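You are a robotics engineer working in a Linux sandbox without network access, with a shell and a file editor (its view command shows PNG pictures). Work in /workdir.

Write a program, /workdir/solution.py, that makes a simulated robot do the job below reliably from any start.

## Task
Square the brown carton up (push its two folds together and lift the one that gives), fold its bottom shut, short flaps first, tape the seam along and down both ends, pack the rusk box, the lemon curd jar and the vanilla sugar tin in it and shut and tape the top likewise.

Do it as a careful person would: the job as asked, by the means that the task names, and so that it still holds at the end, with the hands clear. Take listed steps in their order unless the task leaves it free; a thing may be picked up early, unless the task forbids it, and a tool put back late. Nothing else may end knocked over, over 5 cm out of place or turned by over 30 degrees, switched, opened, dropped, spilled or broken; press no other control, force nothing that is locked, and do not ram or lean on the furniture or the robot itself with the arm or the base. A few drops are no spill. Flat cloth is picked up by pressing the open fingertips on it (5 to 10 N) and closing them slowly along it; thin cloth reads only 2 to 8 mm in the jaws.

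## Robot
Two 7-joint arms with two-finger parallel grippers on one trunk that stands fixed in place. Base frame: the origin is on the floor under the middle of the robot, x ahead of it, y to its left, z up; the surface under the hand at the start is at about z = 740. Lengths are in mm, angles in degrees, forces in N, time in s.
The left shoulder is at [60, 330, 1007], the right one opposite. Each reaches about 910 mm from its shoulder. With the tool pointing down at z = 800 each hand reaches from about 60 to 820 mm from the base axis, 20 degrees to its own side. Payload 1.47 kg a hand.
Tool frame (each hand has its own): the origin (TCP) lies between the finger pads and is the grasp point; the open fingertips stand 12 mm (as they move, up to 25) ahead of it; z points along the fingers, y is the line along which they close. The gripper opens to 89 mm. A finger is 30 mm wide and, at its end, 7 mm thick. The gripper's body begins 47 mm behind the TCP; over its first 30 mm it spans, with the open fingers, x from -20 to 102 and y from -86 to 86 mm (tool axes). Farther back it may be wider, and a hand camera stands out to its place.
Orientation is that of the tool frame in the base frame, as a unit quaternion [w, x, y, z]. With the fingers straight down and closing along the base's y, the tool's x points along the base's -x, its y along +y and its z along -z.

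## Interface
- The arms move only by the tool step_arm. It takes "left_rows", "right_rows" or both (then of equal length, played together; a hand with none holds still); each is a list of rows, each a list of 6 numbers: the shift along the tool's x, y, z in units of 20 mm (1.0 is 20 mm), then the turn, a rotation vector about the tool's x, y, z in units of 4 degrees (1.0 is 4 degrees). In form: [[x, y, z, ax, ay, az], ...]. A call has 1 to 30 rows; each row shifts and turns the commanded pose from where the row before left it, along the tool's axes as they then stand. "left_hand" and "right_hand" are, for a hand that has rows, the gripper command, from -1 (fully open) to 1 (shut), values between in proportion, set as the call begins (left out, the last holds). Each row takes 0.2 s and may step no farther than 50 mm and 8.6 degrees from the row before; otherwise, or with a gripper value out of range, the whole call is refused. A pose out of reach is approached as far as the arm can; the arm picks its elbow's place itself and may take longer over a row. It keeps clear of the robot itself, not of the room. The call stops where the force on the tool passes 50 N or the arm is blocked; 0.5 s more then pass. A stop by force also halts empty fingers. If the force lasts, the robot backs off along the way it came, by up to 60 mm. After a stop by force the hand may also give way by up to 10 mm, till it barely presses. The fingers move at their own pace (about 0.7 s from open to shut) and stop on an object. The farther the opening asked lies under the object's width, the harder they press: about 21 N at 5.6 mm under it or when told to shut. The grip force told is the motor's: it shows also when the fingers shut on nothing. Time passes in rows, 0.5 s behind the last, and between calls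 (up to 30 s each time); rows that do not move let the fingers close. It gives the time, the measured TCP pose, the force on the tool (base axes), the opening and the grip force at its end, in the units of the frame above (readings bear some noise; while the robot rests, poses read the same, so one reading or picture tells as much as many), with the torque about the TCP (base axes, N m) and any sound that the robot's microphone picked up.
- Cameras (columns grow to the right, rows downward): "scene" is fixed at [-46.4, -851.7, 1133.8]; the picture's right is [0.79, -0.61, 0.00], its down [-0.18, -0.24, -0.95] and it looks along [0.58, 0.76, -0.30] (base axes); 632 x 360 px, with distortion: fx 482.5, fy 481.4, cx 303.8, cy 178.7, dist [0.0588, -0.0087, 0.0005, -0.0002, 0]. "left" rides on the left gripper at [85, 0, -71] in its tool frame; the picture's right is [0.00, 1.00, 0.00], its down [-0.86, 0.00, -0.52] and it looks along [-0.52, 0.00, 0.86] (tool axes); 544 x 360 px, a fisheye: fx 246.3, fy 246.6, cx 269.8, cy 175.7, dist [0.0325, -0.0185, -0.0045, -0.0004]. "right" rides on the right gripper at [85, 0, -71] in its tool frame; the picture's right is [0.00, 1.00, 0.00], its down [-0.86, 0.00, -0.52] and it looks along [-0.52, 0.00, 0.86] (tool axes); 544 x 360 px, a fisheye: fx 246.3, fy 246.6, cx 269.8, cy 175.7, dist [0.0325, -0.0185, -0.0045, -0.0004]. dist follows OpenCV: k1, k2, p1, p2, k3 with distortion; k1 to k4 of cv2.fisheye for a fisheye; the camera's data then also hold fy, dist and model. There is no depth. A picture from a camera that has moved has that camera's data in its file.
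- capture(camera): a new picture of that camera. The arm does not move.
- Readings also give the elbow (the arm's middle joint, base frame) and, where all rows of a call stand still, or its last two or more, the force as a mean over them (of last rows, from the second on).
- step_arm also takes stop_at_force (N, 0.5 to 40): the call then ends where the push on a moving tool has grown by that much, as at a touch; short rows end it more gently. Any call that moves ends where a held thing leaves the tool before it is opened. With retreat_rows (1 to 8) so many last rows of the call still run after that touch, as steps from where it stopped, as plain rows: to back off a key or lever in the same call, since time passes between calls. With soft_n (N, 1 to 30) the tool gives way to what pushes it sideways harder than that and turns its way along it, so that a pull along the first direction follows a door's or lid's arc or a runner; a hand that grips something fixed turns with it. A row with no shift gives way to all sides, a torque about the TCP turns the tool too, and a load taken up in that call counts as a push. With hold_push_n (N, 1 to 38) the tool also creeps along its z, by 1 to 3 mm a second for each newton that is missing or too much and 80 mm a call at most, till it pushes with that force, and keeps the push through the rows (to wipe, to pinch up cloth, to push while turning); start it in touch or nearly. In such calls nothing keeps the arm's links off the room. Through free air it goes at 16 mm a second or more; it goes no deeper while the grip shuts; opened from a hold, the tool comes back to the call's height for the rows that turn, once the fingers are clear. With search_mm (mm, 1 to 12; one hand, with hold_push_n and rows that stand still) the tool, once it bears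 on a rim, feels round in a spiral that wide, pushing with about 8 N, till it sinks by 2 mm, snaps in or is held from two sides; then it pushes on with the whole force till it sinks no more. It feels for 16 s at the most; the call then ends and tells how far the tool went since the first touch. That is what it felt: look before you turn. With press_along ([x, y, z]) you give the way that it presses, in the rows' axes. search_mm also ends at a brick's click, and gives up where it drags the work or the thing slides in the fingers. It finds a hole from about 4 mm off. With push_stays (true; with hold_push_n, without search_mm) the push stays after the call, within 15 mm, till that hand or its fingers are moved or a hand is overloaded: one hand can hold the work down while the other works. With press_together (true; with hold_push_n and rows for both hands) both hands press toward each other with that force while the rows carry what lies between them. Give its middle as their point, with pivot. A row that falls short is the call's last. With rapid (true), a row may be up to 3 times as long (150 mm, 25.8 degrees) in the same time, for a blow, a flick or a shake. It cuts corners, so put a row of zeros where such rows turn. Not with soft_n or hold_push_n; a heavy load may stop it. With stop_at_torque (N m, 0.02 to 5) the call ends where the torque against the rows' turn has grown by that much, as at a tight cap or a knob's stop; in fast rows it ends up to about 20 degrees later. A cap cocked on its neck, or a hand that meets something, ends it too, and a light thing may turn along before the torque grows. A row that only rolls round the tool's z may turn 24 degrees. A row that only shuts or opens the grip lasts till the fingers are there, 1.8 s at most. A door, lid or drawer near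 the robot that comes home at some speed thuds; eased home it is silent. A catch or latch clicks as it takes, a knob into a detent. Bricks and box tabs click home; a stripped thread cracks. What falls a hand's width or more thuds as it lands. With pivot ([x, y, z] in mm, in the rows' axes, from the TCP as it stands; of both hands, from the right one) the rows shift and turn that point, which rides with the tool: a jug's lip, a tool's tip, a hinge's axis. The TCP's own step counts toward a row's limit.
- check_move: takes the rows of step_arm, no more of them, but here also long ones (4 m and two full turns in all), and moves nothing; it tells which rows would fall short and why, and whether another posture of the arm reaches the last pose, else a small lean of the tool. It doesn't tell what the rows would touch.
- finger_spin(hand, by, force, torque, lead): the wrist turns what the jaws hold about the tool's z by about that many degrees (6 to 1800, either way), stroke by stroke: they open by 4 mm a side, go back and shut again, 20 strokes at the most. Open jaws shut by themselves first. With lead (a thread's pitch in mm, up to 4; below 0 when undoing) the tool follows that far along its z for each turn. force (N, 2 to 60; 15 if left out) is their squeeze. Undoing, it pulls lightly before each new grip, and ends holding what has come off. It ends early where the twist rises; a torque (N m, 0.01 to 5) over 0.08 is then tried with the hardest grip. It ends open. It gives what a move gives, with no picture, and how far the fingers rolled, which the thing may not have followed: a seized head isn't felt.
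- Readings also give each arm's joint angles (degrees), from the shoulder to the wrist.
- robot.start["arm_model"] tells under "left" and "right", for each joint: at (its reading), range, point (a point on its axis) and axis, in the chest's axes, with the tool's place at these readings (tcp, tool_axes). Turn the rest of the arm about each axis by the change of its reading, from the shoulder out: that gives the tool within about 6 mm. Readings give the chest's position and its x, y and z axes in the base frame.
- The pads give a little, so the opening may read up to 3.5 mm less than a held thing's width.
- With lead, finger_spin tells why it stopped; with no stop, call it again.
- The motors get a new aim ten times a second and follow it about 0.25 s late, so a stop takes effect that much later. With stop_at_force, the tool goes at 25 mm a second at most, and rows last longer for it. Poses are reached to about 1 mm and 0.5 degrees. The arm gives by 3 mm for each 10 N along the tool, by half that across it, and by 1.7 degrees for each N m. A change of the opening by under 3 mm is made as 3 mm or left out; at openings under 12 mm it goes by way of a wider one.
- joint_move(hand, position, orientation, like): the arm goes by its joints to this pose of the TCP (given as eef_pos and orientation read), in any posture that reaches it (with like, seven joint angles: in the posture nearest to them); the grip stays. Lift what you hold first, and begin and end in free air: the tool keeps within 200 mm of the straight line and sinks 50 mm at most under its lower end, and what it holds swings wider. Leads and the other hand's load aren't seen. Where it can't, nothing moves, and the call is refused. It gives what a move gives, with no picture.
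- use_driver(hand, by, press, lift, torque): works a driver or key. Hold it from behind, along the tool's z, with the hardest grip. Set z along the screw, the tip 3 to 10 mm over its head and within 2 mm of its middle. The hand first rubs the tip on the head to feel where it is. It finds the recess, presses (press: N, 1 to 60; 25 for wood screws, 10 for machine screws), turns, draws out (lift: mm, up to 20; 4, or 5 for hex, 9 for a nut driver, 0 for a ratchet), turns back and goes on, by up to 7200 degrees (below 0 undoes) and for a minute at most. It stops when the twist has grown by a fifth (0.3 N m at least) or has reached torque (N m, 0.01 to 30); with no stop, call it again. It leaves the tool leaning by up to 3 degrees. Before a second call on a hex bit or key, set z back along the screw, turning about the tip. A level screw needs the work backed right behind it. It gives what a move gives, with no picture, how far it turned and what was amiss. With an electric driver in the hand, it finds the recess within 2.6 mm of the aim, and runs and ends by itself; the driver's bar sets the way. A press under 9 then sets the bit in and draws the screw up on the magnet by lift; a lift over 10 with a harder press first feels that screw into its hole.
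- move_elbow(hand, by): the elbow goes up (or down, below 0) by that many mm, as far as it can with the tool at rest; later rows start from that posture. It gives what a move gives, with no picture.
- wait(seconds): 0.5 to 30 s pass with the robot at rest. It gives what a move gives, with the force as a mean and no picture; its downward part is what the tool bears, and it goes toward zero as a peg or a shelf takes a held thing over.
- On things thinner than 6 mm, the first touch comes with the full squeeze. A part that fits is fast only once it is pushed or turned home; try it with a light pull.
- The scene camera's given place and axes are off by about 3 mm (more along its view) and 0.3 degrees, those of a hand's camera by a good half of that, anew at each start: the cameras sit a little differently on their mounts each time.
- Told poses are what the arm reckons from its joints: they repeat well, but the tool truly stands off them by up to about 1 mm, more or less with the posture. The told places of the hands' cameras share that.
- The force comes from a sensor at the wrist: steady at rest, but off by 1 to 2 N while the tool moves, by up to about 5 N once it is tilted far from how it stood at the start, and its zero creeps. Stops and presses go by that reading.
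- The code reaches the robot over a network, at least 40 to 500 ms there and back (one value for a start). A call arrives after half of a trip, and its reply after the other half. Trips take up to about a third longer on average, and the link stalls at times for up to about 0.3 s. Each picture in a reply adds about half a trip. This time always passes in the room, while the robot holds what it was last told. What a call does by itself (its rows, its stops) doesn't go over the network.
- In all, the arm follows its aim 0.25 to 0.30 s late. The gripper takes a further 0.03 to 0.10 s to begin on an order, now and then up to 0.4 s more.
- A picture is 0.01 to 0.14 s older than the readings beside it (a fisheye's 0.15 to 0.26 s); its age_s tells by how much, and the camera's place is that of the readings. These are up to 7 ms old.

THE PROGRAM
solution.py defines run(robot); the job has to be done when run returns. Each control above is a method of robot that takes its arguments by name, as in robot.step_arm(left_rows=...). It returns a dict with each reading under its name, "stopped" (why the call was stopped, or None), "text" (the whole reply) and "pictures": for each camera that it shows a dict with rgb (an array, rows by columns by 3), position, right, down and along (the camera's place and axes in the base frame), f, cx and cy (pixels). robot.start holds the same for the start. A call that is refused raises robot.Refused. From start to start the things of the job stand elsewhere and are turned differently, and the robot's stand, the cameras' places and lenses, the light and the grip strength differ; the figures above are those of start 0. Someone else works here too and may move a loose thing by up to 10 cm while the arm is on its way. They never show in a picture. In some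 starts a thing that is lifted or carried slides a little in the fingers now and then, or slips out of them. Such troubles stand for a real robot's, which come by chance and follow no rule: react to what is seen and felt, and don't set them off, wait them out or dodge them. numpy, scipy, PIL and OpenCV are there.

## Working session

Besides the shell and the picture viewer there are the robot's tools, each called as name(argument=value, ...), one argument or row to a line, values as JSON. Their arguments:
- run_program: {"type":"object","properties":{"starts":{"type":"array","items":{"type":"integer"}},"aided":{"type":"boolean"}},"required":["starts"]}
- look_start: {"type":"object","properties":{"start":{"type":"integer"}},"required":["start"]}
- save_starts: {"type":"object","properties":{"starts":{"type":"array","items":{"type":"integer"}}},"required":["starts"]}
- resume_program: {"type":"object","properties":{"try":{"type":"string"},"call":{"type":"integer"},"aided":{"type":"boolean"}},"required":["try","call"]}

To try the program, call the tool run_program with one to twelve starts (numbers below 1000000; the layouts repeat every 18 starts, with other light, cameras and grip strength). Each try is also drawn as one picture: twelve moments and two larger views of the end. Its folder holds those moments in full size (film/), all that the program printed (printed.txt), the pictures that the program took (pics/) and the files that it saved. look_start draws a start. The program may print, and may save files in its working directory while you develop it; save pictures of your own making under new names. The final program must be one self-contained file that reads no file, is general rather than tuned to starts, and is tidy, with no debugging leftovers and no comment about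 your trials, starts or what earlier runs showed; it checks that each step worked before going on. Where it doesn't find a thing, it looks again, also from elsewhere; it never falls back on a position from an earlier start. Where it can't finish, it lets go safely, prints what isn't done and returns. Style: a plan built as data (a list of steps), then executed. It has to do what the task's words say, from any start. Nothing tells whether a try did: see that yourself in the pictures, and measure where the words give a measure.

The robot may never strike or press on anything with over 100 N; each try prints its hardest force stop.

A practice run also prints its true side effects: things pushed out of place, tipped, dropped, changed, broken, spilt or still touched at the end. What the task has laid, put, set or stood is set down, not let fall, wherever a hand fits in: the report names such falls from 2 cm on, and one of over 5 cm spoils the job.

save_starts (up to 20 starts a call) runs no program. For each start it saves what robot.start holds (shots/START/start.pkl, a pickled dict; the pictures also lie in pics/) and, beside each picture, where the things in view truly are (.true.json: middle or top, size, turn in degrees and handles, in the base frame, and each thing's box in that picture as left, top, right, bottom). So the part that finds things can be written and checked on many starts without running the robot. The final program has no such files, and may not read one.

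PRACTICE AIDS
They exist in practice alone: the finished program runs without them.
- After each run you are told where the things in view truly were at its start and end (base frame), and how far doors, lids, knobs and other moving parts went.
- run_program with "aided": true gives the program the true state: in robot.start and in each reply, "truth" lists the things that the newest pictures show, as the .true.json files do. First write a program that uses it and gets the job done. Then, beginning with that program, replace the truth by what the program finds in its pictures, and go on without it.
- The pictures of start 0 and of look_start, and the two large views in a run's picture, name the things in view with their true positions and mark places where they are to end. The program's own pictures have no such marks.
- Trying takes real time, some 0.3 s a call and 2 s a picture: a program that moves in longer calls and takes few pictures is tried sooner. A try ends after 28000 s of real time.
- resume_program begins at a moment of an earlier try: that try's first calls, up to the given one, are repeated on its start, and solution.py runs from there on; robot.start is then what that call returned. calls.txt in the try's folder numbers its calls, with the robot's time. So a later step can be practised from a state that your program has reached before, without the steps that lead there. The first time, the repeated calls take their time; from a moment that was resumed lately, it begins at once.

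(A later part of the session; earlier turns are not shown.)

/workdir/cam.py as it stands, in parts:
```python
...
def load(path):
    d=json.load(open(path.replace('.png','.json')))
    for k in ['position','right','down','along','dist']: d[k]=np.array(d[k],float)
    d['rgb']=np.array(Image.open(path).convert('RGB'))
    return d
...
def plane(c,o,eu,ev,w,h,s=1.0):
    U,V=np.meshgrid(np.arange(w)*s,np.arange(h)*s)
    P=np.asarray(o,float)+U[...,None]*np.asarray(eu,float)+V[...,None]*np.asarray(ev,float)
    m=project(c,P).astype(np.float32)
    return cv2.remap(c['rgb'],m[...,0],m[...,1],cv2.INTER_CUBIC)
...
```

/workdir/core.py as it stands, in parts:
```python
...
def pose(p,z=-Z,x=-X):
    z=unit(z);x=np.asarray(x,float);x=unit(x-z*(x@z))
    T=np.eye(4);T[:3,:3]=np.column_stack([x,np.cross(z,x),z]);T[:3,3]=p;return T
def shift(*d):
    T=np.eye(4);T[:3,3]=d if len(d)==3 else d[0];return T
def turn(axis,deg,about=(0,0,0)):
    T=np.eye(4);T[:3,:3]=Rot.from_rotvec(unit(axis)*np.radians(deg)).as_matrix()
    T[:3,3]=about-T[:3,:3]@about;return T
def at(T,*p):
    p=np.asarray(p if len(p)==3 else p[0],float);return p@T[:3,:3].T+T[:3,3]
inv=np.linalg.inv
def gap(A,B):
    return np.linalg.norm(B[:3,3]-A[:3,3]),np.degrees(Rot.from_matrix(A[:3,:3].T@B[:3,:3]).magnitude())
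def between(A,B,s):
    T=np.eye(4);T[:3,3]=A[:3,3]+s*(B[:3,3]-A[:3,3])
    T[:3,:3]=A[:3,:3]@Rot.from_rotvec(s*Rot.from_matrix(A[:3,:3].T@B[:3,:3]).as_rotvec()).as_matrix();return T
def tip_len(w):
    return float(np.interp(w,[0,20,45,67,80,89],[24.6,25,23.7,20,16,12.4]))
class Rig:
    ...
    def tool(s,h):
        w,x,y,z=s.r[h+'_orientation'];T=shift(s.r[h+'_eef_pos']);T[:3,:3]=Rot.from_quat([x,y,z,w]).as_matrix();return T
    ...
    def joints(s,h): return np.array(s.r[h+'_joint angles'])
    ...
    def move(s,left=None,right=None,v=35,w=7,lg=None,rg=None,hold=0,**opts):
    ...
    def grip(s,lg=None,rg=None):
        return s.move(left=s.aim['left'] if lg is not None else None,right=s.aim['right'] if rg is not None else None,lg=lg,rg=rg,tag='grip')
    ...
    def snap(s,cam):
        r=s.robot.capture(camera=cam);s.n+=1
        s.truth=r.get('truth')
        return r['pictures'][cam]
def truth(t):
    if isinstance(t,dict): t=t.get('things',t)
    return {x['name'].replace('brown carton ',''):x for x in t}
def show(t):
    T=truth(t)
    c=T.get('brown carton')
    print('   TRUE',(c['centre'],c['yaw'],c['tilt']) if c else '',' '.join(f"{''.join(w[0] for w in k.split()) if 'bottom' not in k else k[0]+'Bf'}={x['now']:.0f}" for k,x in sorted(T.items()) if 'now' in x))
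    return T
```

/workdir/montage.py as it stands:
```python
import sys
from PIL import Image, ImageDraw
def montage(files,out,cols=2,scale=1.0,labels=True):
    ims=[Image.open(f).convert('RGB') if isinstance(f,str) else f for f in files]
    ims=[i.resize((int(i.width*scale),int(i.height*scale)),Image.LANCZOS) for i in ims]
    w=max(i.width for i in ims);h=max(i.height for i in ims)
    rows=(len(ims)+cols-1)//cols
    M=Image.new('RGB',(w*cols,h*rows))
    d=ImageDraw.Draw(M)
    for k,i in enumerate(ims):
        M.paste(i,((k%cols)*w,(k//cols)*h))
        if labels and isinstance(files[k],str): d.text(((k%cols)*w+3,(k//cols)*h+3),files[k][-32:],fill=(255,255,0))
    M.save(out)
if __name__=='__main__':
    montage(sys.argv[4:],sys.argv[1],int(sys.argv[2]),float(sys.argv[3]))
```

run_program(
  starts=[0],
  aided=true,
)

```text
start 0: the program ran to its end; ended at 16 s after 13 calls; force stops 0; side effects: none; picture: runs/005_start0/film.png
truly, at the start (base frame, mm): brown carton middle [399.0, -190.0, 742.0], turned -68.0 degrees; rusk box middle [342.0, 223.0, 770.0], turned 23.0 degrees; brown carton inside top [357.0, -207.0, 818.0], turned -68.0 degrees; lemon curd jar middle [363.0, 135.0, 772.0], turned 20.0 degrees; vanilla sugar tin middle [412.0, 57.0, 770.0], turned 20.0 degrees; brown carton back wall middle [455.0, -328.0, 751.0], turned to 178.0 degrees (shut 90.0, open 0.0); gift board middle [372.0, 138.0, 745.0], turned 20.0 degrees; brown carton back top flap middle [538.0, -295.0, 751.0], turned to 0.0 degrees (shut 90.0, open 0.0); brown carton back bottom flap middle [373.0, -362.0, 751.0], turned to 0.0 degrees (shut 90.0, open 0.0); brown carton right top flap middle [547.0, -329.0, 744.0], turned to -0.0 degrees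 (shut 90.0, open 0.0); brown carton right bottom flap middle [390.0, -393.0, 744.0], turned to -0.0 degrees (shut 90.0, open 0.0); carton leaflet middle [698.0, 23.0, 873.0], turned -90.0 degrees; brown carton left wall middle [385.0, -157.0, 748.0], turned to 2.0 degrees (shut 90.0, open 0.0); brown carton front top flap middle [481.0, -156.0, 742.0], turned to 0.0 degrees (shut 90.0, open 0.0); brown carton front bottom flap middle [316.0, -223.0, 742.0], turned to 0.0 degrees (shut 90.0, open 0.0); brown carton left top flap middle [464.0, -125.0, 748.0], turned to 0.0 degrees (shut 90.0, open 0.0)
truly, at the end (base frame, mm): brown carton middle [399.0, -190.0, 742.0], turned -68.0 degrees; rusk box middle [342.0, 223.0, 770.0], turned 23.0 degrees; brown carton inside top [357.0, -207.0, 818.0], turned -68.0 degrees; lemon curd jar middle [363.0, 135.0, 772.0], turned 20.0 degrees; vanilla sugar tin middle [412.0, 57.0, 770.0], turned 20.0 degrees; gift board middle [372.0, 138.0, 745.0], turned 20.0 degrees; brown carton back wall middle [455.0, -328.0, 751.0], turned to 178.0 degrees (shut 90.0, open 0.0); carton leaflet middle [698.0, 23.0, 873.0], turned -90.0 degrees; brown carton back top flap middle [538.0, -295.0, 751.0], turned to 0.0 degrees (shut 90.0, open 0.0); brown carton left wall middle [385.0, -157.0, 748.0], turned to 2.0 degrees (shut 90.0, open 0.0); brown carton front top flap middle [481.0, -156.0, 742.0], turned to 0.0 degrees (shut 90.0, open 0.0); brown carton back bottom flap middle [373.0, -362.0, 751.0], turned to 0.0 degrees (shut 90.0, open 0.0); brown carton left top flap middle [464.0, -125.0, 748.0], turned to 0.0 degrees (shut 90.0, open 0.0); brown carton right top flap middle [547.0, -329.0, 744.0], turned to -0.0 degrees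 (shut 90.0, open 0.0); brown carton front bottom flap middle [316.0, -223.0, 742.0], turned to 0.0 degrees (shut 90.0, open 0.0); brown carton left bottom flap middle [307.0, -189.0, 748.0], turned to 0.0 degrees (shut 90.0, open 0.0)
truly, parts that move: brown carton back wall turns from 90 (shut) to 0 (open) degrees: 178 at the start, 178 to 178 on the way, 178 at the end; brown carton back top flap turns from 90 (shut) to 0 (open) degrees: 0 at the start, 0 to 0 on the way, 0 at the end; brown carton back bottom flap turns from 90 (shut) to 0 (open) degrees: 0 at the start, 0 to 0 on the way, 0 at the end; brown carton right top flap turns from 90 (shut) to 0 (open) degrees: -0 at the start, -0 to -0 on the way, -0 at the end; brown carton right bottom flap turns from 90 (shut) to 0 (open) degrees: -0 at the start, -0 to -0 on the way, -0 at the end; brown carton left wall turns from 90 (shut) to 0 (open) degrees: 2 at the start, 2 to 2 on the way, 2 at the end; brown carton front top flap turns from 90 (shut) to 0 (open) degrees: 0 at the start, 0 to 0 on the way, 0 at the end; brown carton front bottom flap turns from 90 (shut) to 0 (open) degrees: 0 at the start, 0 to 0 on the way, 0 at the end
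<class 'list'>
#1 t3.2  l:[450.7, 100.1, 1004.0] F[-0.1, 0.2, 0.0] w88.8 r:[449.8, -260.0, 1050.0] F[0.0, 0.3, 0.0] w88.8  
   SHORT right 10.0 16.5 [ 152.4 -104.3  -25.1  109.5  -81.6  155.6 -175.2] chest axes: [[1.0, 0.0001, 0.0], [-0.0001, 1.0, 0.0], [0.0, 0.0, 1.0]]
#2 t4.0  r:[449.8, -255.0, 1049.8] F[-0.3, 0.0, 0.1] w88.8  
   SHORT right 125.4 58.1 [ 154.3 -106.4  -22.4  110.2  -82.6  155.8 -175.5] chest axes: [[1.0, 0.0, 0.0], [0.0, 1.0, -0.0001], [0.0, 0.0001, 1.0]]
#4 t5.7 grip l:[450.7, 99.8, 1004.0] F[-0.1, 0.0, -0.2] w0.0  
#6 t9.1  l:[450.8, 100.2, 1003.4] F[-0.1, 0.1, 0.1] w0.0  
#8 t10.6 grip l:[450.8, 100.2, 1003.4] F[0.0, 0.1, 0.1] w44.8  
#10 t12.1 grip l:[450.8, 100.2, 1003.3] F[0.0, 0.1, 0.2] w88.8  
#12 t15.6  l:[451.0, 100.2, 1003.4] F[0.0, 0.2, 0.3] w88.8  
clock: 15.6
left_eef_pos: [451.0, 100.2, 1003.4]
left_orientation: [0.002, 1.0, 0.0, 0.0]
left_force: [0.0, 0.2, 0.3]
left_ft_torque: [-0.03, -0.01, 0.0]
left_width: 88.8
left_finger_force: 0.0
left_joint angles: [20.6, -4.4, 9.4, 115.7, 0.9, 68.5, 29.7]
left_elbow: [84.0, 312.1, 1302.9]
right_eef_pos: [449.8, -255.1, 1049.7]
right_orientation: [0.015, -0.603, 0.797, 0.017]
right_force: [-0.2, -0.3, 0.1]
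right_ft_torque: [0.05, -0.03, 0.0]
right_width: 88.8
right_finger_force: 0.0
right_joint angles: [154.3, -106.3, -22.4, 110.2, -82.6, 155.8, -175.5]
right_elbow: [333.9, -439.9, 971.1]
left joints allow a turn about the tool's z of: [200.0, -140.0]
chest position: [-0.2, -0.1, 1007.0]
chest axes: [[1.0, 0.0, 0.0], [0.0, 1.0, 0.0], [0.0, 0.0, 1.0]]
```

```bash
cd /workdir
cat > kin.py <<'E'
from core import *
class Arm:
    def __init__(s,start,h):
        m=start['arm_model'][h];s.h=h
        C=shift(start['chest position']);C[:3,:3]=np.array(start['chest axes']).T
        s.q0=np.array(m['at']);s.lim=np.array(m['range']);s.pt=at(C,np.array(m['point']));s.ax=np.array(m['axis'])@C[:3,:3].T
        s.ax/=np.linalg.norm(s.ax,axis=1)[:,None]
        T=shift(m['tcp']);T[:3,:3]=Rot.from_matrix(np.array(m['tool_axes']).T).as_matrix();s.T0=C@T
        s.K=[np.cross(np.eye(3),a) for a in s.ax]
    def fk(s,q):
        R=np.eye(3);t=np.zeros(3);P=np.zeros((7,3));A=np.zeros((7,3))
        for i,a in enumerate(np.radians(q-s.q0)):
            P[i]=R@s.pt[i]+t;A[i]=R@s.ax[i];K=s.K[i]
            R=R@(np.eye(3)+np.sin(a)*K+(1-np.cos(a))*K@K);t=P[i]-R@s.pt[i]
        M=shift(t);M[:3,:3]=R
        return M@s.T0,P,A
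    def ik(s,T,q,it=60,lift=0):
        q=np.array(q,float)
        for k in range(it):
            F,P,A=s.fk(q)
            e=np.r_[(T[:3,3]-F[:3,3])/300,Rot.from_matrix(T[:3,:3]@F[:3,:3].T).as_rotvec()]
            if np.linalg.norm(e)<1e-3 and (not lift or k>it-10): break
            J=np.vstack([np.cross(A,F[:3,3]-P).T/300,A.T])
            Ji=J.T@np.linalg.inv(J@J.T+1e-3*np.eye(6));d=Ji@e
            if lift and k<=it-10:
                gz=np.r_[np.cross(A[:3],P[3]-P[:3])[:,2]/300,np.zeros(4)];d+=(np.eye(7)-Ji@J)@gz*lift
            d*=min(1,0.3/np.abs(d).max())
            q=np.clip(q+np.degrees(d),s.lim[:,0]+2,s.lim[:,1]-2)
        return q,gap(s.fk(q)[0],T)
E
cat > solution.py <<'E'
import sys,time; sys.path.insert(0,'/workdir')
from core import *
def run(robot):
    g=Rig(robot)
    g.move(left=pose([450,100,1000],-Z,-X),right=pose([450,-300,1050],-Z,Y))
    g.move(right=pose([450,-300,1050],-Z,X))
    g.move(right=pose([450,-300,1050],-Z,-Y))
    print(g.joints('right'))
    g.move(right=pose([450,-20,1030],[0,0.855,-0.519],[0,-0.519,-0.855]))
    print(g.joints('right'))
    g.snap('right')
    g.grip(lg=0); g.snap('right')
    g.move(left=pose([450,130,1000],-Z,-X))
    g.move(left=pose([450,130,1000],-Z,-Y)); g.snap('right')
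    g.move(left=pose([450,130,1000],-Z,X)); g.snap('right')
    g.move(left=pose([450,130,1000],-Z,Y)); g.snap('right')
    g.grip(lg=45); g.snap('right')
    g.grip(lg=89); g.snap('right')
E
```

```text
(no output)
```

run_program(
  starts=[0],
)

```text
start 0: the program ran to its end; ended at 28 s after 18 calls; force stops 0; side effects: none; picture: runs/006_start0/film.png
truly, at the start (base frame, mm): brown carton middle [399.0, -190.0, 742.0], turned -68.0 degrees; rusk box middle [342.0, 223.0, 770.0], turned 23.0 degrees; brown carton inside top [357.0, -207.0, 818.0], turned -68.0 degrees; lemon curd jar middle [363.0, 135.0, 772.0], turned 20.0 degrees; vanilla sugar tin middle [412.0, 57.0, 770.0], turned 20.0 degrees; brown carton back wall middle [455.0, -328.0, 751.0], turned to 178.0 degrees (shut 90.0, open 0.0); gift board middle [372.0, 138.0, 745.0], turned 20.0 degrees; brown carton back top flap middle [538.0, -295.0, 751.0], turned to 0.0 degrees (shut 90.0, open 0.0); brown carton back bottom flap middle [373.0, -362.0, 751.0], turned to 0.0 degrees (shut 90.0, open 0.0); brown carton right top flap middle [547.0, -329.0, 744.0], turned to -0.0 degrees (shut 90.0, open 0.0); brown carton right bottom flap middle [390.0, -393.0, 744.0], turned to -0.0 degrees (shut 90.0, open 0.0); carton leaflet middle [698.0, 23.0, 873.0], turned -90.0 degrees; brown carton left wall middle [385.0, -157.0, 748.0], turned to 2.0 degrees (shut 90.0, open 0.0); brown carton front top flap middle [481.0, -156.0, 742.0], turned to 0.0 degrees (shut 90.0, open 0.0); brown carton front bottom flap middle [316.0, -223.0, 742.0], turned to 0.0 degrees (shut 90.0, open 0.0); brown carton left top flap middle [464.0, -125.0, 748.0], turned to 0.0 degrees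 (shut 90.0, open 0.0)
truly, at the end (base frame, mm): brown carton middle [399.0, -190.0, 742.0], turned -68.0 degrees; rusk box middle [342.0, 223.0, 770.0], turned 23.0 degrees; brown carton inside top [357.0, -207.0, 818.0], turned -68.0 degrees; lemon curd jar middle [363.0, 135.0, 772.0], turned 20.0 degrees; vanilla sugar tin middle [412.0, 57.0, 770.0], turned 20.0 degrees; gift board middle [372.0, 138.0, 745.0], turned 20.0 degrees; brown carton left top flap middle [464.0, -125.0, 748.0], turned to 0.0 degrees (shut 90.0, open 0.0); carton leaflet middle [698.0, 23.0, 873.0], turned -90.0 degrees; brown carton left wall middle [385.0, -157.0, 748.0], turned to 2.0 degrees (shut 90.0, open 0.0); brown carton front top flap middle [481.0, -156.0, 742.0], turned to 0.0 degrees (shut 90.0, open 0.0); brown carton left bottom flap middle [307.0, -189.0, 748.0], turned to 0.0 degrees (shut 90.0, open 0.0); brown carton front bottom flap middle [316.0, -223.0, 742.0], turned to 0.0 degrees (shut 90.0, open 0.0); brown carton back top flap middle [538.0, -295.0, 751.0], turned to 0.0 degrees (shut 90.0, open 0.0); brown carton back wall middle [455.0, -328.0, 751.0], turned to 178.0 degrees (shut 90.0, open 0.0); brown carton right top flap middle [547.0, -329.0, 744.0], turned to -0.0 degrees (shut 90.0, open 0.0); brown carton back bottom flap middle [373.0, -362.0, 751.0], turned to 0.0 degrees (shut 90.0, open 0.0)
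truly, parts that move: brown carton back wall turns from 90 (shut) to 0 (open) degrees: 178 at the start, 178 to 178 on the way, 178 at the end; brown carton back top flap turns from 90 (shut) to 0 (open) degrees: 0 at the start, 0 to 0 on the way, 0 at the end; brown carton back bottom flap turns from 90 (shut) to 0 (open) degrees: 0 at the start, 0 to 0 on the way, 0 at the end; brown carton right top flap turns from 90 (shut) to 0 (open) degrees: -0 at the start, -0 to -0 on the way, -0 at the end; brown carton right bottom flap turns from 90 (shut) to 0 (open) degrees: -0 at the start, -0 to -0 on the way, -0 at the end; brown carton left wall turns from 90 (shut) to 0 (open) degrees: 2 at the start, 2 to 2 on the way, 2 at the end; brown carton front top flap turns from 90 (shut) to 0 (open) degrees: 0 at the start, 0 to 0 on the way, 0 at the end; brown carton front bottom flap turns from 90 (shut) to 0 (open) degrees: 0 at the start, 0 to 0 on the way, 0 at the end
#1 t3.2  l:[450.8, 100.4, 1000.6] F[0.1, 0.2, 0.0] w88.8 r:[449.9, -300.0, 1050.0] F[-0.3, 0.0, 0.0] w88.8  
#2 t6.5  r:[449.9, -299.8, 1049.9] F[-0.7, -0.2, -0.2] w88.8  
#3 t9.8  r:[450.1, -300.4, 1049.7] F[-0.2, 0.1, -0.1] w88.8  
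[ 17.2 -17.6 -11.1 120.9  -3.4  76.2  97.5]
#4 t12.2  r:[449.3, -20.5, 1030.5] F[-1.2, 2.0, -1.4] w88.8  
[ 32.7  -8.6 -12.4 131.5  69.4  56.8  68.3]
#6 t13.9 grip l:[450.6, 100.1, 1000.6] F[0.0, 0.3, 0.1] w0.0  
#8 t14.9  l:[450.4, 129.6, 1000.3] F[-0.2, 0.0, -0.1] w0.0  
#9 t18.2  l:[450.7, 129.7, 1000.6] F[-0.1, 0.0, 0.0] w0.0  
#11 t21.7  l:[450.7, 130.3, 1000.7] F[0.1, 0.1, 0.0] w0.0  
#13 t25.2  l:[450.6, 130.4, 1000.4] F[-0.4, 0.0, 0.0] w0.0  
#15 t26.6 grip l:[450.2, 129.9, 1000.4] F[-0.1, 0.3, 0.1] w44.8  
#17 t28.1 grip l:[450.2, 129.9, 1000.4] F[-0.1, 0.2, -0.1] w88.8
```

```bash
cd /workdir; cat > viz.py <<'E'
from cam import *
from montage import montage
from PIL import ImageDraw
def gridp(c,o,eu,ev,u0,u1,v0,v1,s,step=20,gain=1.4):
    o,eu,ev=map(lambda a:np.array(a,float),(o,eu,ev))
    im=Image.fromarray(plane(c,o+eu*u0+ev*v1,eu,-ev,int((u1-u0)/s),int((v1-v0)/s),s))
    im=Image.eval(im,lambda v:min(255,int(v*gain)));d=ImageDraw.Draw(im)
    us=range(int(np.ceil(u0/step)*step),int(u1),step);vs=range(int(np.ceil(v0/step)*step),int(v1),step)
    for x in us:
        for y in vs:
            u,v=(x-u0)/s,(v1-y)/s;d.ellipse([u-1,v-1,u+1,v+1],fill=(0,255,255))
        d.text(((x-u0)/s,0),str(x),fill=(255,0,0))
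    for y in vs: d.text((0,(v1-y)/s-5),str(y),fill=(255,0,0))
    return im
E
python3 - <<'E'
from viz import *
import glob
fs=sorted(glob.glob('runs/006_start0/pics/*right.png'))[1:]
print(fs)
ims=[gridp(load(f),[450.5,100 if i<2 else 130,1000.5],[1,0,0],[0,0,1],-120,120,-40,200,0.4,gain=2) for i,f in enumerate(fs)]
print(load(fs[0])['position'])
montage([ims[i] for i in (0,1,3,4,5,6)],'tmp/m.png',3)
E
```

```text
['runs/006_start0/pics/007_right.png', 'runs/006_start0/pics/009_right.png', 'runs/006_start0/pics/013_right.png', 'runs/006_start0/pics/015_right.png', 'runs/006_start0/pics/018_right.png', 'runs/006_start0/pics/020_right.png', 'runs/006_start0/pics/022_right.png']
[ 449.3 -125.   994.3]
```

View /workdir/tmp/m.png

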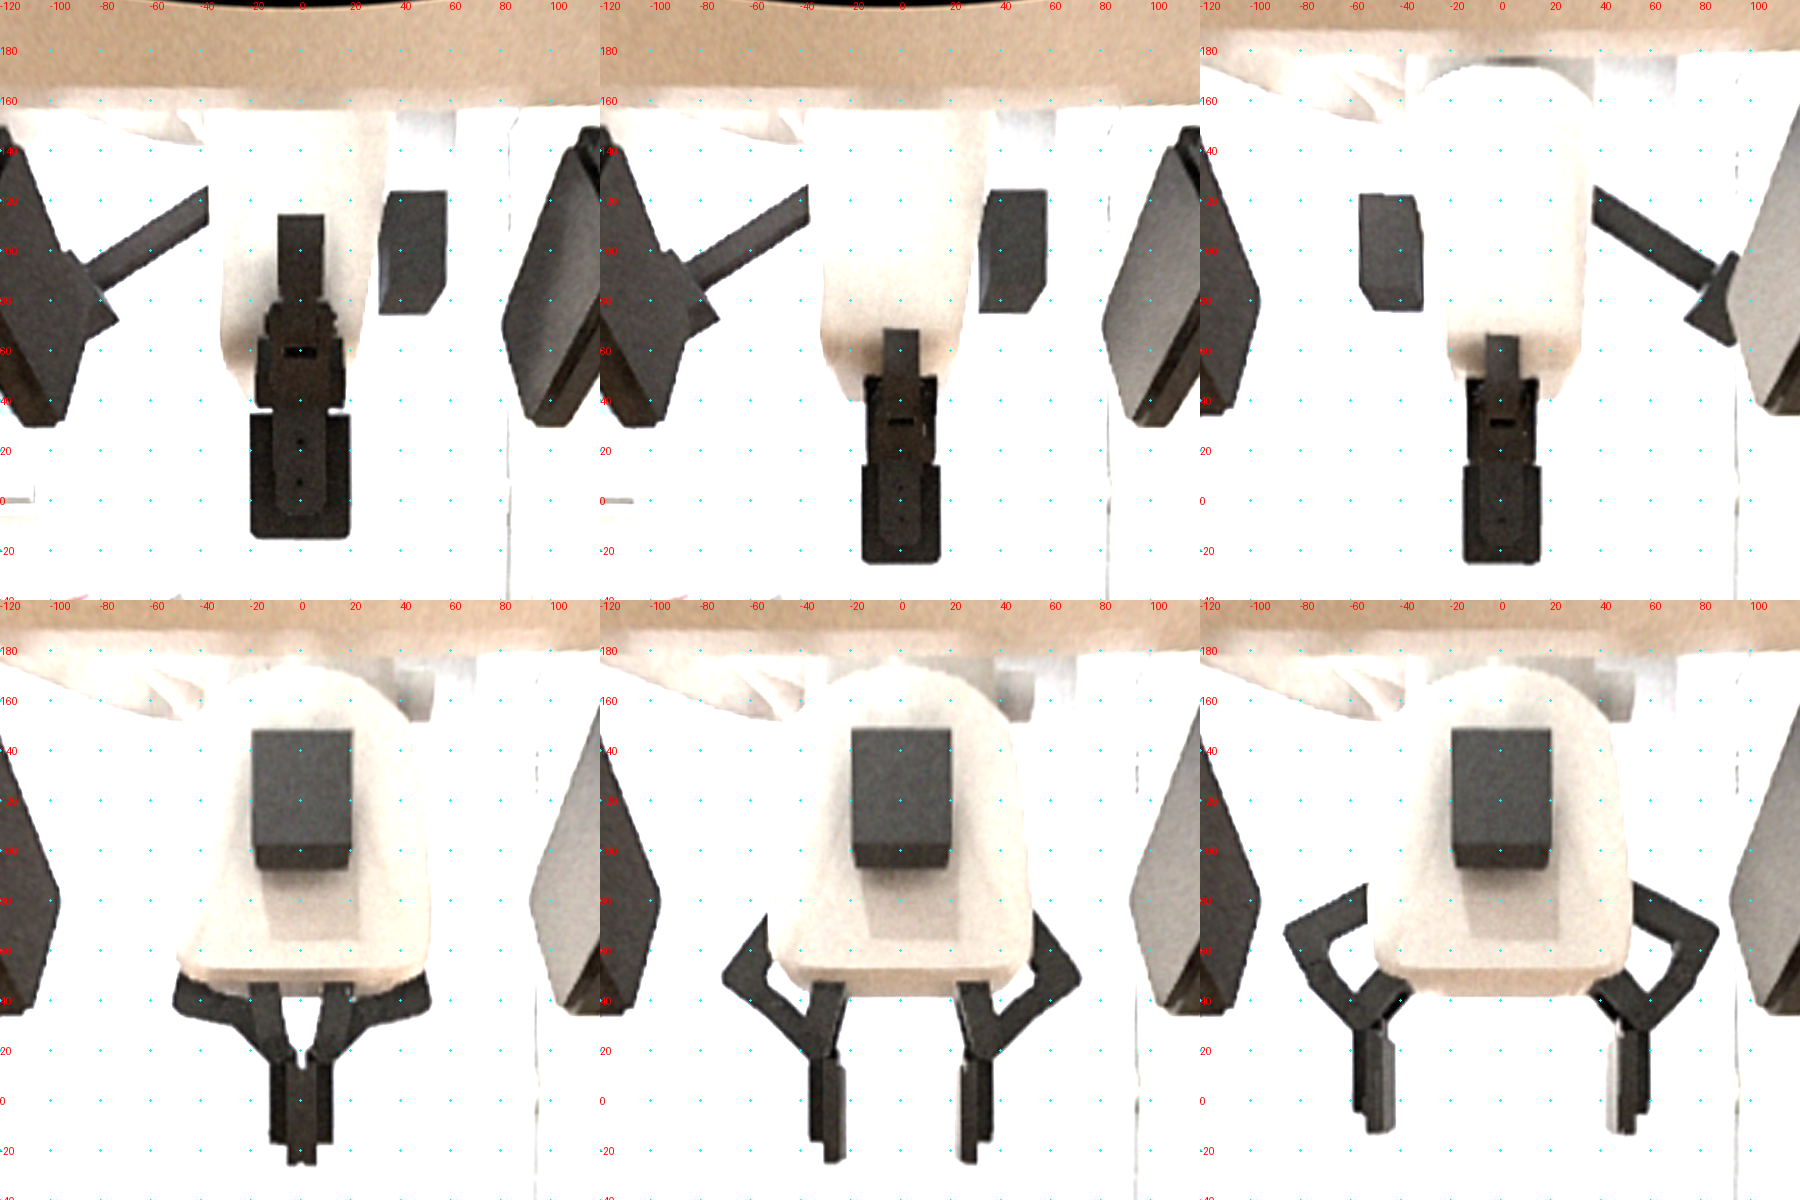

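```bash
cd /workdir
cat >> core.py <<'E'
def swing(g,h,T,side=None,**k):
    """go to T with the tool down-ish, turning about the vertical the way that suits joint 7"""
    A=g.aim[h];sg=1 if h=='left' else -1
    def ang(M):
        x=M[:3,0]+M[:3,2]*0;a=np.degrees(np.arctan2(x[1],x[0]))*sg
        return (a+200)%360-200
    a0,a1=ang(A),ang(T);n=int(abs(a1-a0)//80)+1
    B=T@turn(Z,sg*(a1-a0))
    return [between(A,B,(i+1)/n)@turn(Z,-sg*(a1-a0)*(i+1)/n) for i in range(n)]
E
cat > solution.py <<'E'
import sys,time; sys.path.insert(0,'/workdir')
from core import *
def run(robot):
    g=Rig(robot)
    c=truth(robot.start['truth'])['brown carton']
    C=shift(*c['centre'][:2],740)@turn(Z,c['yaw'])
    W=60;tl=tip_len(W)
    def L(u,z,t=0): return C@shift(u,0,z)@turn(Y,-t)@pose([-15,0,tl],-Z,-X)
    def R(u,z,t=0): return C@shift(u,0,z)@turn(Y,t)@pose([15,0,tl],-Z,X)
    g.move(swing(g,'left',L(-120,150)),swing(g,'right',R(270,150)),lg=W,rg=W)
    print(g.joints('left'),g.joints('right'))
    g.move(L(-120,1.5),R(270,1.5),v=20)
    g.snap('left');g.snap('right')
    g.move(left=L(-110,1.5),v=3)
    g.move(right=R(250,1.5),v=1.5,stop_at_force=6)
    g.move(g.aim['left'],g.aim['right'],hold=1)
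    u0=at(inv(C),at(g.tool('right'),-15,0,tl))[0];print('u0',u0)
    g.snap('scene');show(g.truth)
    def arc(th): return u0-2-150+150*np.cos(np.radians(th)),1.5+150*(np.sin(np.radians(th))-np.sin(np.radians(2)))
    prev=2
    for th in [6,12,20,35,50,70,90]:
        ths=np.linspace(prev,th,5)[1:];prev=th
        tilt=lambda t: np.clip((t-35)/55*28,0,40)
        g.move([L(-110,1.5+31*np.sin(np.radians(tilt(t))),tilt(t)) for t in ths],[R(*arc(t)) for t in ths],v=6,hold=1,tag=str(th))
        g.snap('scene');show(g.truth)
    g.snap('left');g.snap('right')
E
```

```text
(no output)
```

run_program(
  starts=[0],
  aided=true,
)

```text
start 0: the program ran to its end; ended at 36 s after 25 calls; force stops 0; side effects: none; picture: runs/007_start0/film.png
truly, at the start (base frame, mm): brown carton middle [399.0, -190.0, 742.0], turned -68.0 degrees; rusk box middle [342.0, 223.0, 770.0], turned 23.0 degrees; brown carton inside top [357.0, -207.0, 818.0], turned -68.0 degrees; lemon curd jar middle [363.0, 135.0, 772.0], turned 20.0 degrees; vanilla sugar tin middle [412.0, 57.0, 770.0], turned 20.0 degrees; brown carton back wall middle [455.0, -328.0, 751.0], turned to 178.0 degrees (shut 90.0, open 0.0); gift board middle [372.0, 138.0, 745.0], turned 20.0 degrees; brown carton back top flap middle [538.0, -295.0, 751.0], turned to 0.0 degrees (shut 90.0, open 0.0); brown carton back bottom flap middle [373.0, -362.0, 751.0], turned to 0.0 degrees (shut 90.0, open 0.0); brown carton right top flap middle [547.0, -329.0, 744.0], turned to -0.0 degrees (shut 90.0, open 0.0); brown carton right bottom flap middle [390.0, -393.0, 744.0], turned to -0.0 degrees (shut 90.0, open 0.0); carton leaflet middle [698.0, 23.0, 873.0], turned -90.0 degrees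; brown carton left wall middle [385.0, -157.0, 748.0], turned to 2.0 degrees (shut 90.0, open 0.0); brown carton front top flap middle [481.0, -156.0, 742.0], turned to 0.0 degrees (shut 90.0, open 0.0); brown carton front bottom flap middle [316.0, -223.0, 742.0], turned to 0.0 degrees (shut 90.0, open 0.0); brown carton left top flap middle [464.0, -125.0, 748.0], turned to 0.0 degrees (shut 90.0, open 0.0)
truly, at the end (base frame, mm): brown carton middle [399.0, -191.0, 742.0], turned -68.0 degrees; rusk box middle [342.0, 223.0, 770.0], turned 23.0 degrees; brown carton inside top [358.0, -208.0, 818.0], turned -68.0 degrees; vanilla sugar tin middle [412.0, 57.0, 770.0], turned 20.0 degrees; brown carton left wall middle [386.0, -159.0, 748.0], turned to 2.0 degrees (shut 90.0, open 0.0); brown carton left top flap middle [465.0, -127.0, 748.0], turned to 0.0 degrees (shut 90.0, open 0.0); brown carton left bottom flap middle [308.0, -191.0, 748.0], turned to 0.0 degrees (shut 90.0, open 0.0); brown carton back wall middle [456.0, -330.0, 751.0], turned to 178.0 degrees (shut 90.0, open 0.0); brown carton front top flap middle [482.0, -158.0, 742.0], turned to 0.0 degrees (shut 90.0, open 0.0); brown carton front bottom flap middle [317.0, -225.0, 742.0], turned to 0.0 degrees (shut 90.0, open 0.0); brown carton back bottom flap middle [374.0, -364.0, 751.0], turned to 0.0 degrees (shut 90.0, open 0.0); brown carton back top flap middle [538.0, -297.0, 751.0], turned to 0.0 degrees (shut 90.0, open 0.0); brown carton right bottom flap middle [390.0, -395.0, 744.0], turned to -0.0 degrees (shut 90.0, open 0.0); gift board middle [372.0, 138.0, 745.0], turned 20.0 degrees; red tape gun middle [441.0, -512.0, 769.0], turned -9.0 degrees; carton leaflet middle [698.0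, 23.0, 873.0], turned -90.0 degrees
truly, parts that move: brown carton back wall turns from 90 (shut) to 0 (open) degrees: 178 at the start, 178 to 178 on the way, 178 at the end; brown carton back top flap turns from 90 (shut) to 0 (open) degrees: 0 at the start, 0 to 0 on the way, 0 at the end; brown carton back bottom flap turns from 90 (shut) to 0 (open) degrees: 0 at the start, 0 to 0 on the way, 0 at the end; brown carton right top flap turns from 90 (shut) to 0 (open) degrees: -0 at the start, -0 to -0 on the way, -0 at the end; brown carton right bottom flap turns from 90 (shut) to 0 (open) degrees: -0 at the start, -0 to -0 on the way, -0 at the end; brown carton left wall turns from 90 (shut) to 0 (open) degrees: 2 at the start, 2 to 2 on the way, 2 at the end; brown carton front top flap turns from 90 (shut) to 0 (open) degrees: 0 at the start, 0 to 0 on the way, 0 at the end; brown carton front bottom flap turns from 90 (shut) to 0 (open) degrees: 0 at the start, 0 to 0 on the way, 0 at the end
#1 t6.6  l:[381.5, -12.8, 952.3] F[-0.2, 0.2, 0.1] w59.9 r:[488.0, -406.1, 957.5] F[-0.3, 0.0, -0.1] w59.9  
#2 t10.1  l:[349.0, -65.1, 911.7] F[-0.2, 0.1, -0.2] w59.9 r:[505.5, -454.9, 912.6] F[-0.2, 0.2, 0.1] w59.9  
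[ 37.1   7.3  17.3 118.   -2.8  54.9 168. ] [ 22.6   2.7 -38.6 123.9   2.   53.8  51. ]
#3 t12.4  l:[348.8, -65.6, 763.7] F[0.0, -0.2, 0.4] w59.9 r:[507.9, -456.1, 775.9] F[-6.5, 2.0, 28.5] w69.7  
#6 t14.2  l:[353.1, -74.4, 763.0] F[-0.1, 0.5, -0.1] w59.9  
#7 t15.8  r:[508.3, -456.1, 776.9] F[-2.3, 1.6, 5.9] w65.6 stopped in row 5 (right hand): the force on the tool changed by as muc 
#8 t16.9  l:[353.0, -74.7, 763.1] F[0.1, 0.1, 0.0] w59.9 r:[508.4, -456.3, 777.0] F[-2.1, 0.6, 4.5] w65.1  
u0 273.3302673276061
   TRUE ([399.0, -191.0, 742.0], -68.0, 0) btf=0 bw=178 fBf=0 ftf=0 lBf=0 ltf=0 lw=2 rBf=-0 rtf=-0 rw=2
#10 t19.5 6 l:[353.0, -74.5, 763.2] F[-0.1, 0.2, 0.0] w59.9 r:[509.4, -455.6, 778.2] F[1.1, 1.7, 13.4] w66.4  
   TRUE ([399.0, -191.0, 742.0], -68.0, 0) btf=0 bw=178 fBf=0 ftf=0 lBf=0 ltf=0 lw=2 rBf=-0 rtf=-0 rw=2
#12 t21.4 12 l:[353.1, -74.7, 763.1] F[0.0, 0.3, 0.2] w59.9 r:[505.8, -452.1, 788.2] F[0.8, 0.3, 3.1] w64.0  
   TRUE ([399.0, -191.0, 742.0], -68.0, 0) btf=0 bw=178 fBf=0 ftf=0 lBf=0 ltf=0 lw=2 rBf=-0 rtf=-0 rw=2
#14 t23.2 20 l:[353.1, -74.7, 763.1] F[0.0, 0.2, 0.1] w59.9 r:[503.1, -446.5, 808.3] F[0.7, 0.2, 2.1] w61.6  
   TRUE ([399.0, -191.0, 742.0], -68.0, 0) bBf=0 bw=178 fBf=0 ftf=0 lBf=0 ltf=0 lw=2 rBf=-0 rtf=-0 rw=2
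#16 t25.9 35 l:[353.1, -74.7, 763.1] F[0.0, 0.3, 0.1] w59.9 r:[495.5, -430.5, 841.8] F[-0.4, 0.2, -0.2] w60.5  
   TRUE ([399.0, -191.0, 742.0], -68.0, 0) bBf=0 bw=178 fBf=0 ftf=0 lBf=0 ltf=0 lw=2 rBf=-0 rtf=-0 rw=2
#18 t28.5 50 l:[351.7, -72.8, 765.3] F[-0.3, -0.2, -0.3] w59.9 r:[485.9, -405.9, 871.2] F[-0.6, -0.4, 0.1] w60.5  
   TRUE ([399.0, -191.0, 742.0], -68.0, 0) bBf=0 bw=178 fBf=0 ftf=0 lBf=0 ltf=0 lw=2 rBf=-0 rtf=-0 rw=2
#20 t32.0 70 l:[351.4, -69.9, 767.2] F[-0.7, -0.1, -0.7] w59.9 r:[469.0, -364.9, 897.8] F[-0.2, -0.2, 0.1] w60.5  
   TRUE ([399.0, -191.0, 742.0], -68.0, 0) bBf=0 btf=0 bw=178 fBf=0 ftf=0 lBf=0 ltf=0 lw=2 rBf=-0 rtf=-0 rw=2
#22 t35.5 90 l:[350.0, -67.7, 768.3] F[-0.7, -0.5, -1.0] w59.9 r:[450.1, -316.2, 906.4] F[-0.2, -0.2, 0.0] w60.5  
   TRUE ([399.0, -191.0, 742.0], -68.0, 0) bBf=0 btf=0 bw=178 fBf=0 ftf=0 lBf=0 ltf=0 lw=2 rBf=-0 rtf=-0 rw=2
```

```bash
cd /workdir; cat > lay.py <<'E'
import json,pickle,numpy as np
from core import *
def things(s):
    T={}
    for c in ['scene','left','right']:
        for t in json.load(open(f'/workdir/shots/{s}/pics/000_{c}.true.json'))['things']: T[t['name']]=t
    return T
def fr(t,z=740): return shift(*t['centre'][:2],z)@turn(Z,t['yaw'])
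E
python3 - <<'E'
from lay import *
from cam import *
from montage import montage
from PIL import ImageDraw
ims=[]
for s in range(18):
    T=things(s);d=pickle.load(open(f'shots/{s}/start.pkl','rb'))
    S=3.
    acc=np.zeros((330,560,3),np.uint8)
    for cam in ['left','right','scene']:
        c=d['pictures'][cam]
        im=plane(c,[1100,650,740],[0,-1,0],[-1,0,0],560,330,S)
        m=im.sum(2)>10
        acc[m]=im[m]
    im=Image.fromarray(acc);dr=ImageDraw.Draw(im)
    px=lambda P:[((650-p[1])/S,(1100-p[0])/S) for p in P]
    for n,t in T.items():
        if 'size' not in t or 'centre' not in t: continue
        F=fr(t);a,b=t['size'][0]/2,t['size'][1]/2
        P=np.array([[-a,-b,0],[a,-b,0],[a,b,0],[-a,b,0]])
        if n=='brown carton': P=np.array([[-110,-125,0],[260,-125,0],[260,125,0],[-110,125,0]])
        dr.polygon(px(at(F,P)),outline=(0,255,0))
    for x in range(200,1100,200):
        for y in range(-1000,650,200):
            u,v=px([[x,y]])[0];dr.ellipse([u-1,v-1,u+1,v+1],fill=(0,255,255) if y else (255,0,0))
    dr.text((3,3),str(s),fill=(255,255,0));ims.append(im)
    C=inv(fr(T['brown carton']));o=f'{s}'
    if 'red tape gun' in T: o+=f" roll {at(C@fr(T['red tape gun']),34,8,0)[:2].round()}"
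    o+=f" board {at(C@fr(T['gift board']),np.array([[80,140,0],[-80,140,0],[-80,-140,0],[80,-140,0]]))[:,:2].round().astype(int).tolist()}"
    print(o)
montage(ims[:],'tmp/m.png',3)
E
```

```text
0 board [[-451, 183], [-457, 23], [-177, 13], [-172, 173]]
1 roll [307. 148.] board [[-238, 141], [-394, 177], [-457, -96], [-301, -132]]
2 roll [334.  81.] board [[-422, 52], [-408, -107], [-129, -83], [-143, 77]]
3 roll [381.  52.] board [[-338, 101], [-459, -4], [-275, -216], [-155, -111]]
4 board [[-293, 17], [-135, 44], [-184, 320], [-341, 292]]
5 roll [ 347. -113.] board [[-249, -97], [-169, 42], [-411, 182], [-491, 43]]
6 board [[-329, -9], [-170, -25], [-141, 253], [-300, 270]]
7 roll [318. 150.] board [[-152, -245], [-133, -86], [-411, -52], [-430, -210]]
8 roll [248. 233.] board [[-289, 22], [-431, -53], [-299, -301], [-158, -225]]
9 board [[-143, 166], [-303, 177], [-322, -102], [-163, -114]]
10 board [[-224, 181], [-381, 148], [-323, -126], [-166, -93]]
11 roll [359.  -5.] board [[-392, -16], [-254, -96], [-114, 146], [-252, 226]]
12 roll [348.  76.] board [[-161, 9], [-309, 69], [-414, -191], [-265, -251]]
13 roll [321.  25.] board [[-434, 37], [-412, -122], [-135, -83], [-157, 75]]
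14 board [[-324, 2], [-167, 35], [-226, 309], [-382, 275]]
15 roll [360.  51.] board [[-266, -157], [-166, -33], [-383, 143], [-484, 19]]
16 roll [336.  49.] board [[-142, 1], [-222, 140], [-464, 0], [-384, -139]]
17 roll [394. 112.] board [[-454, 104], [-376, -36], [-132, 100], [-209, 240]]
```

View /workdir/tmp/m.png

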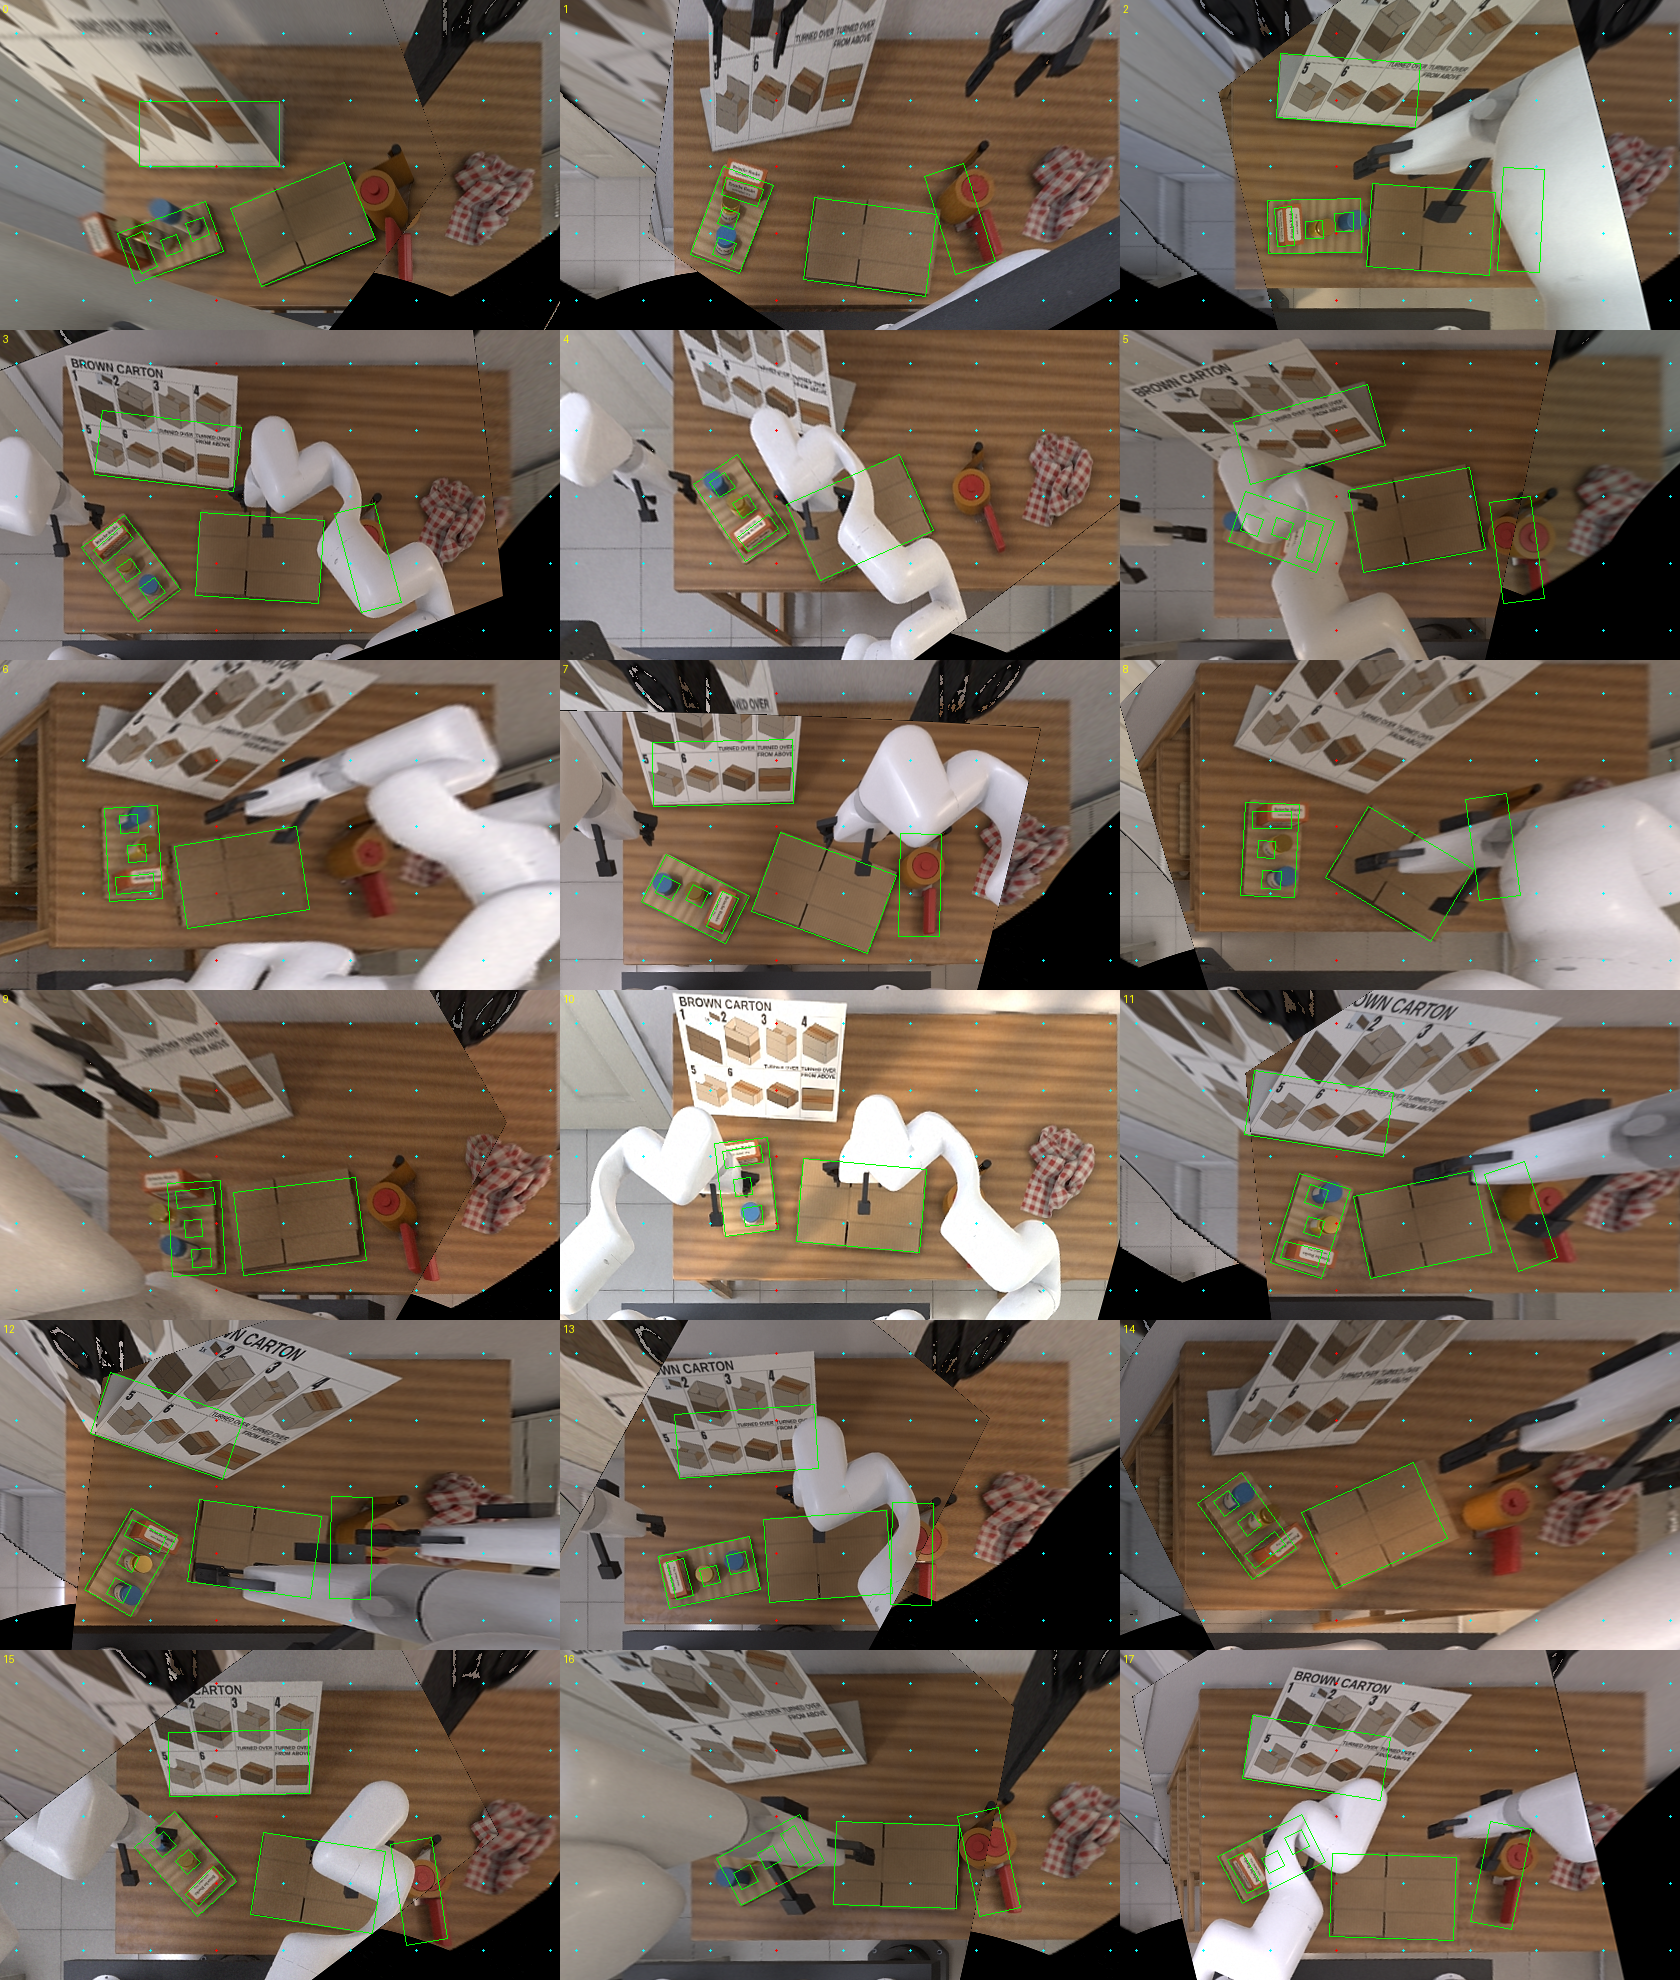

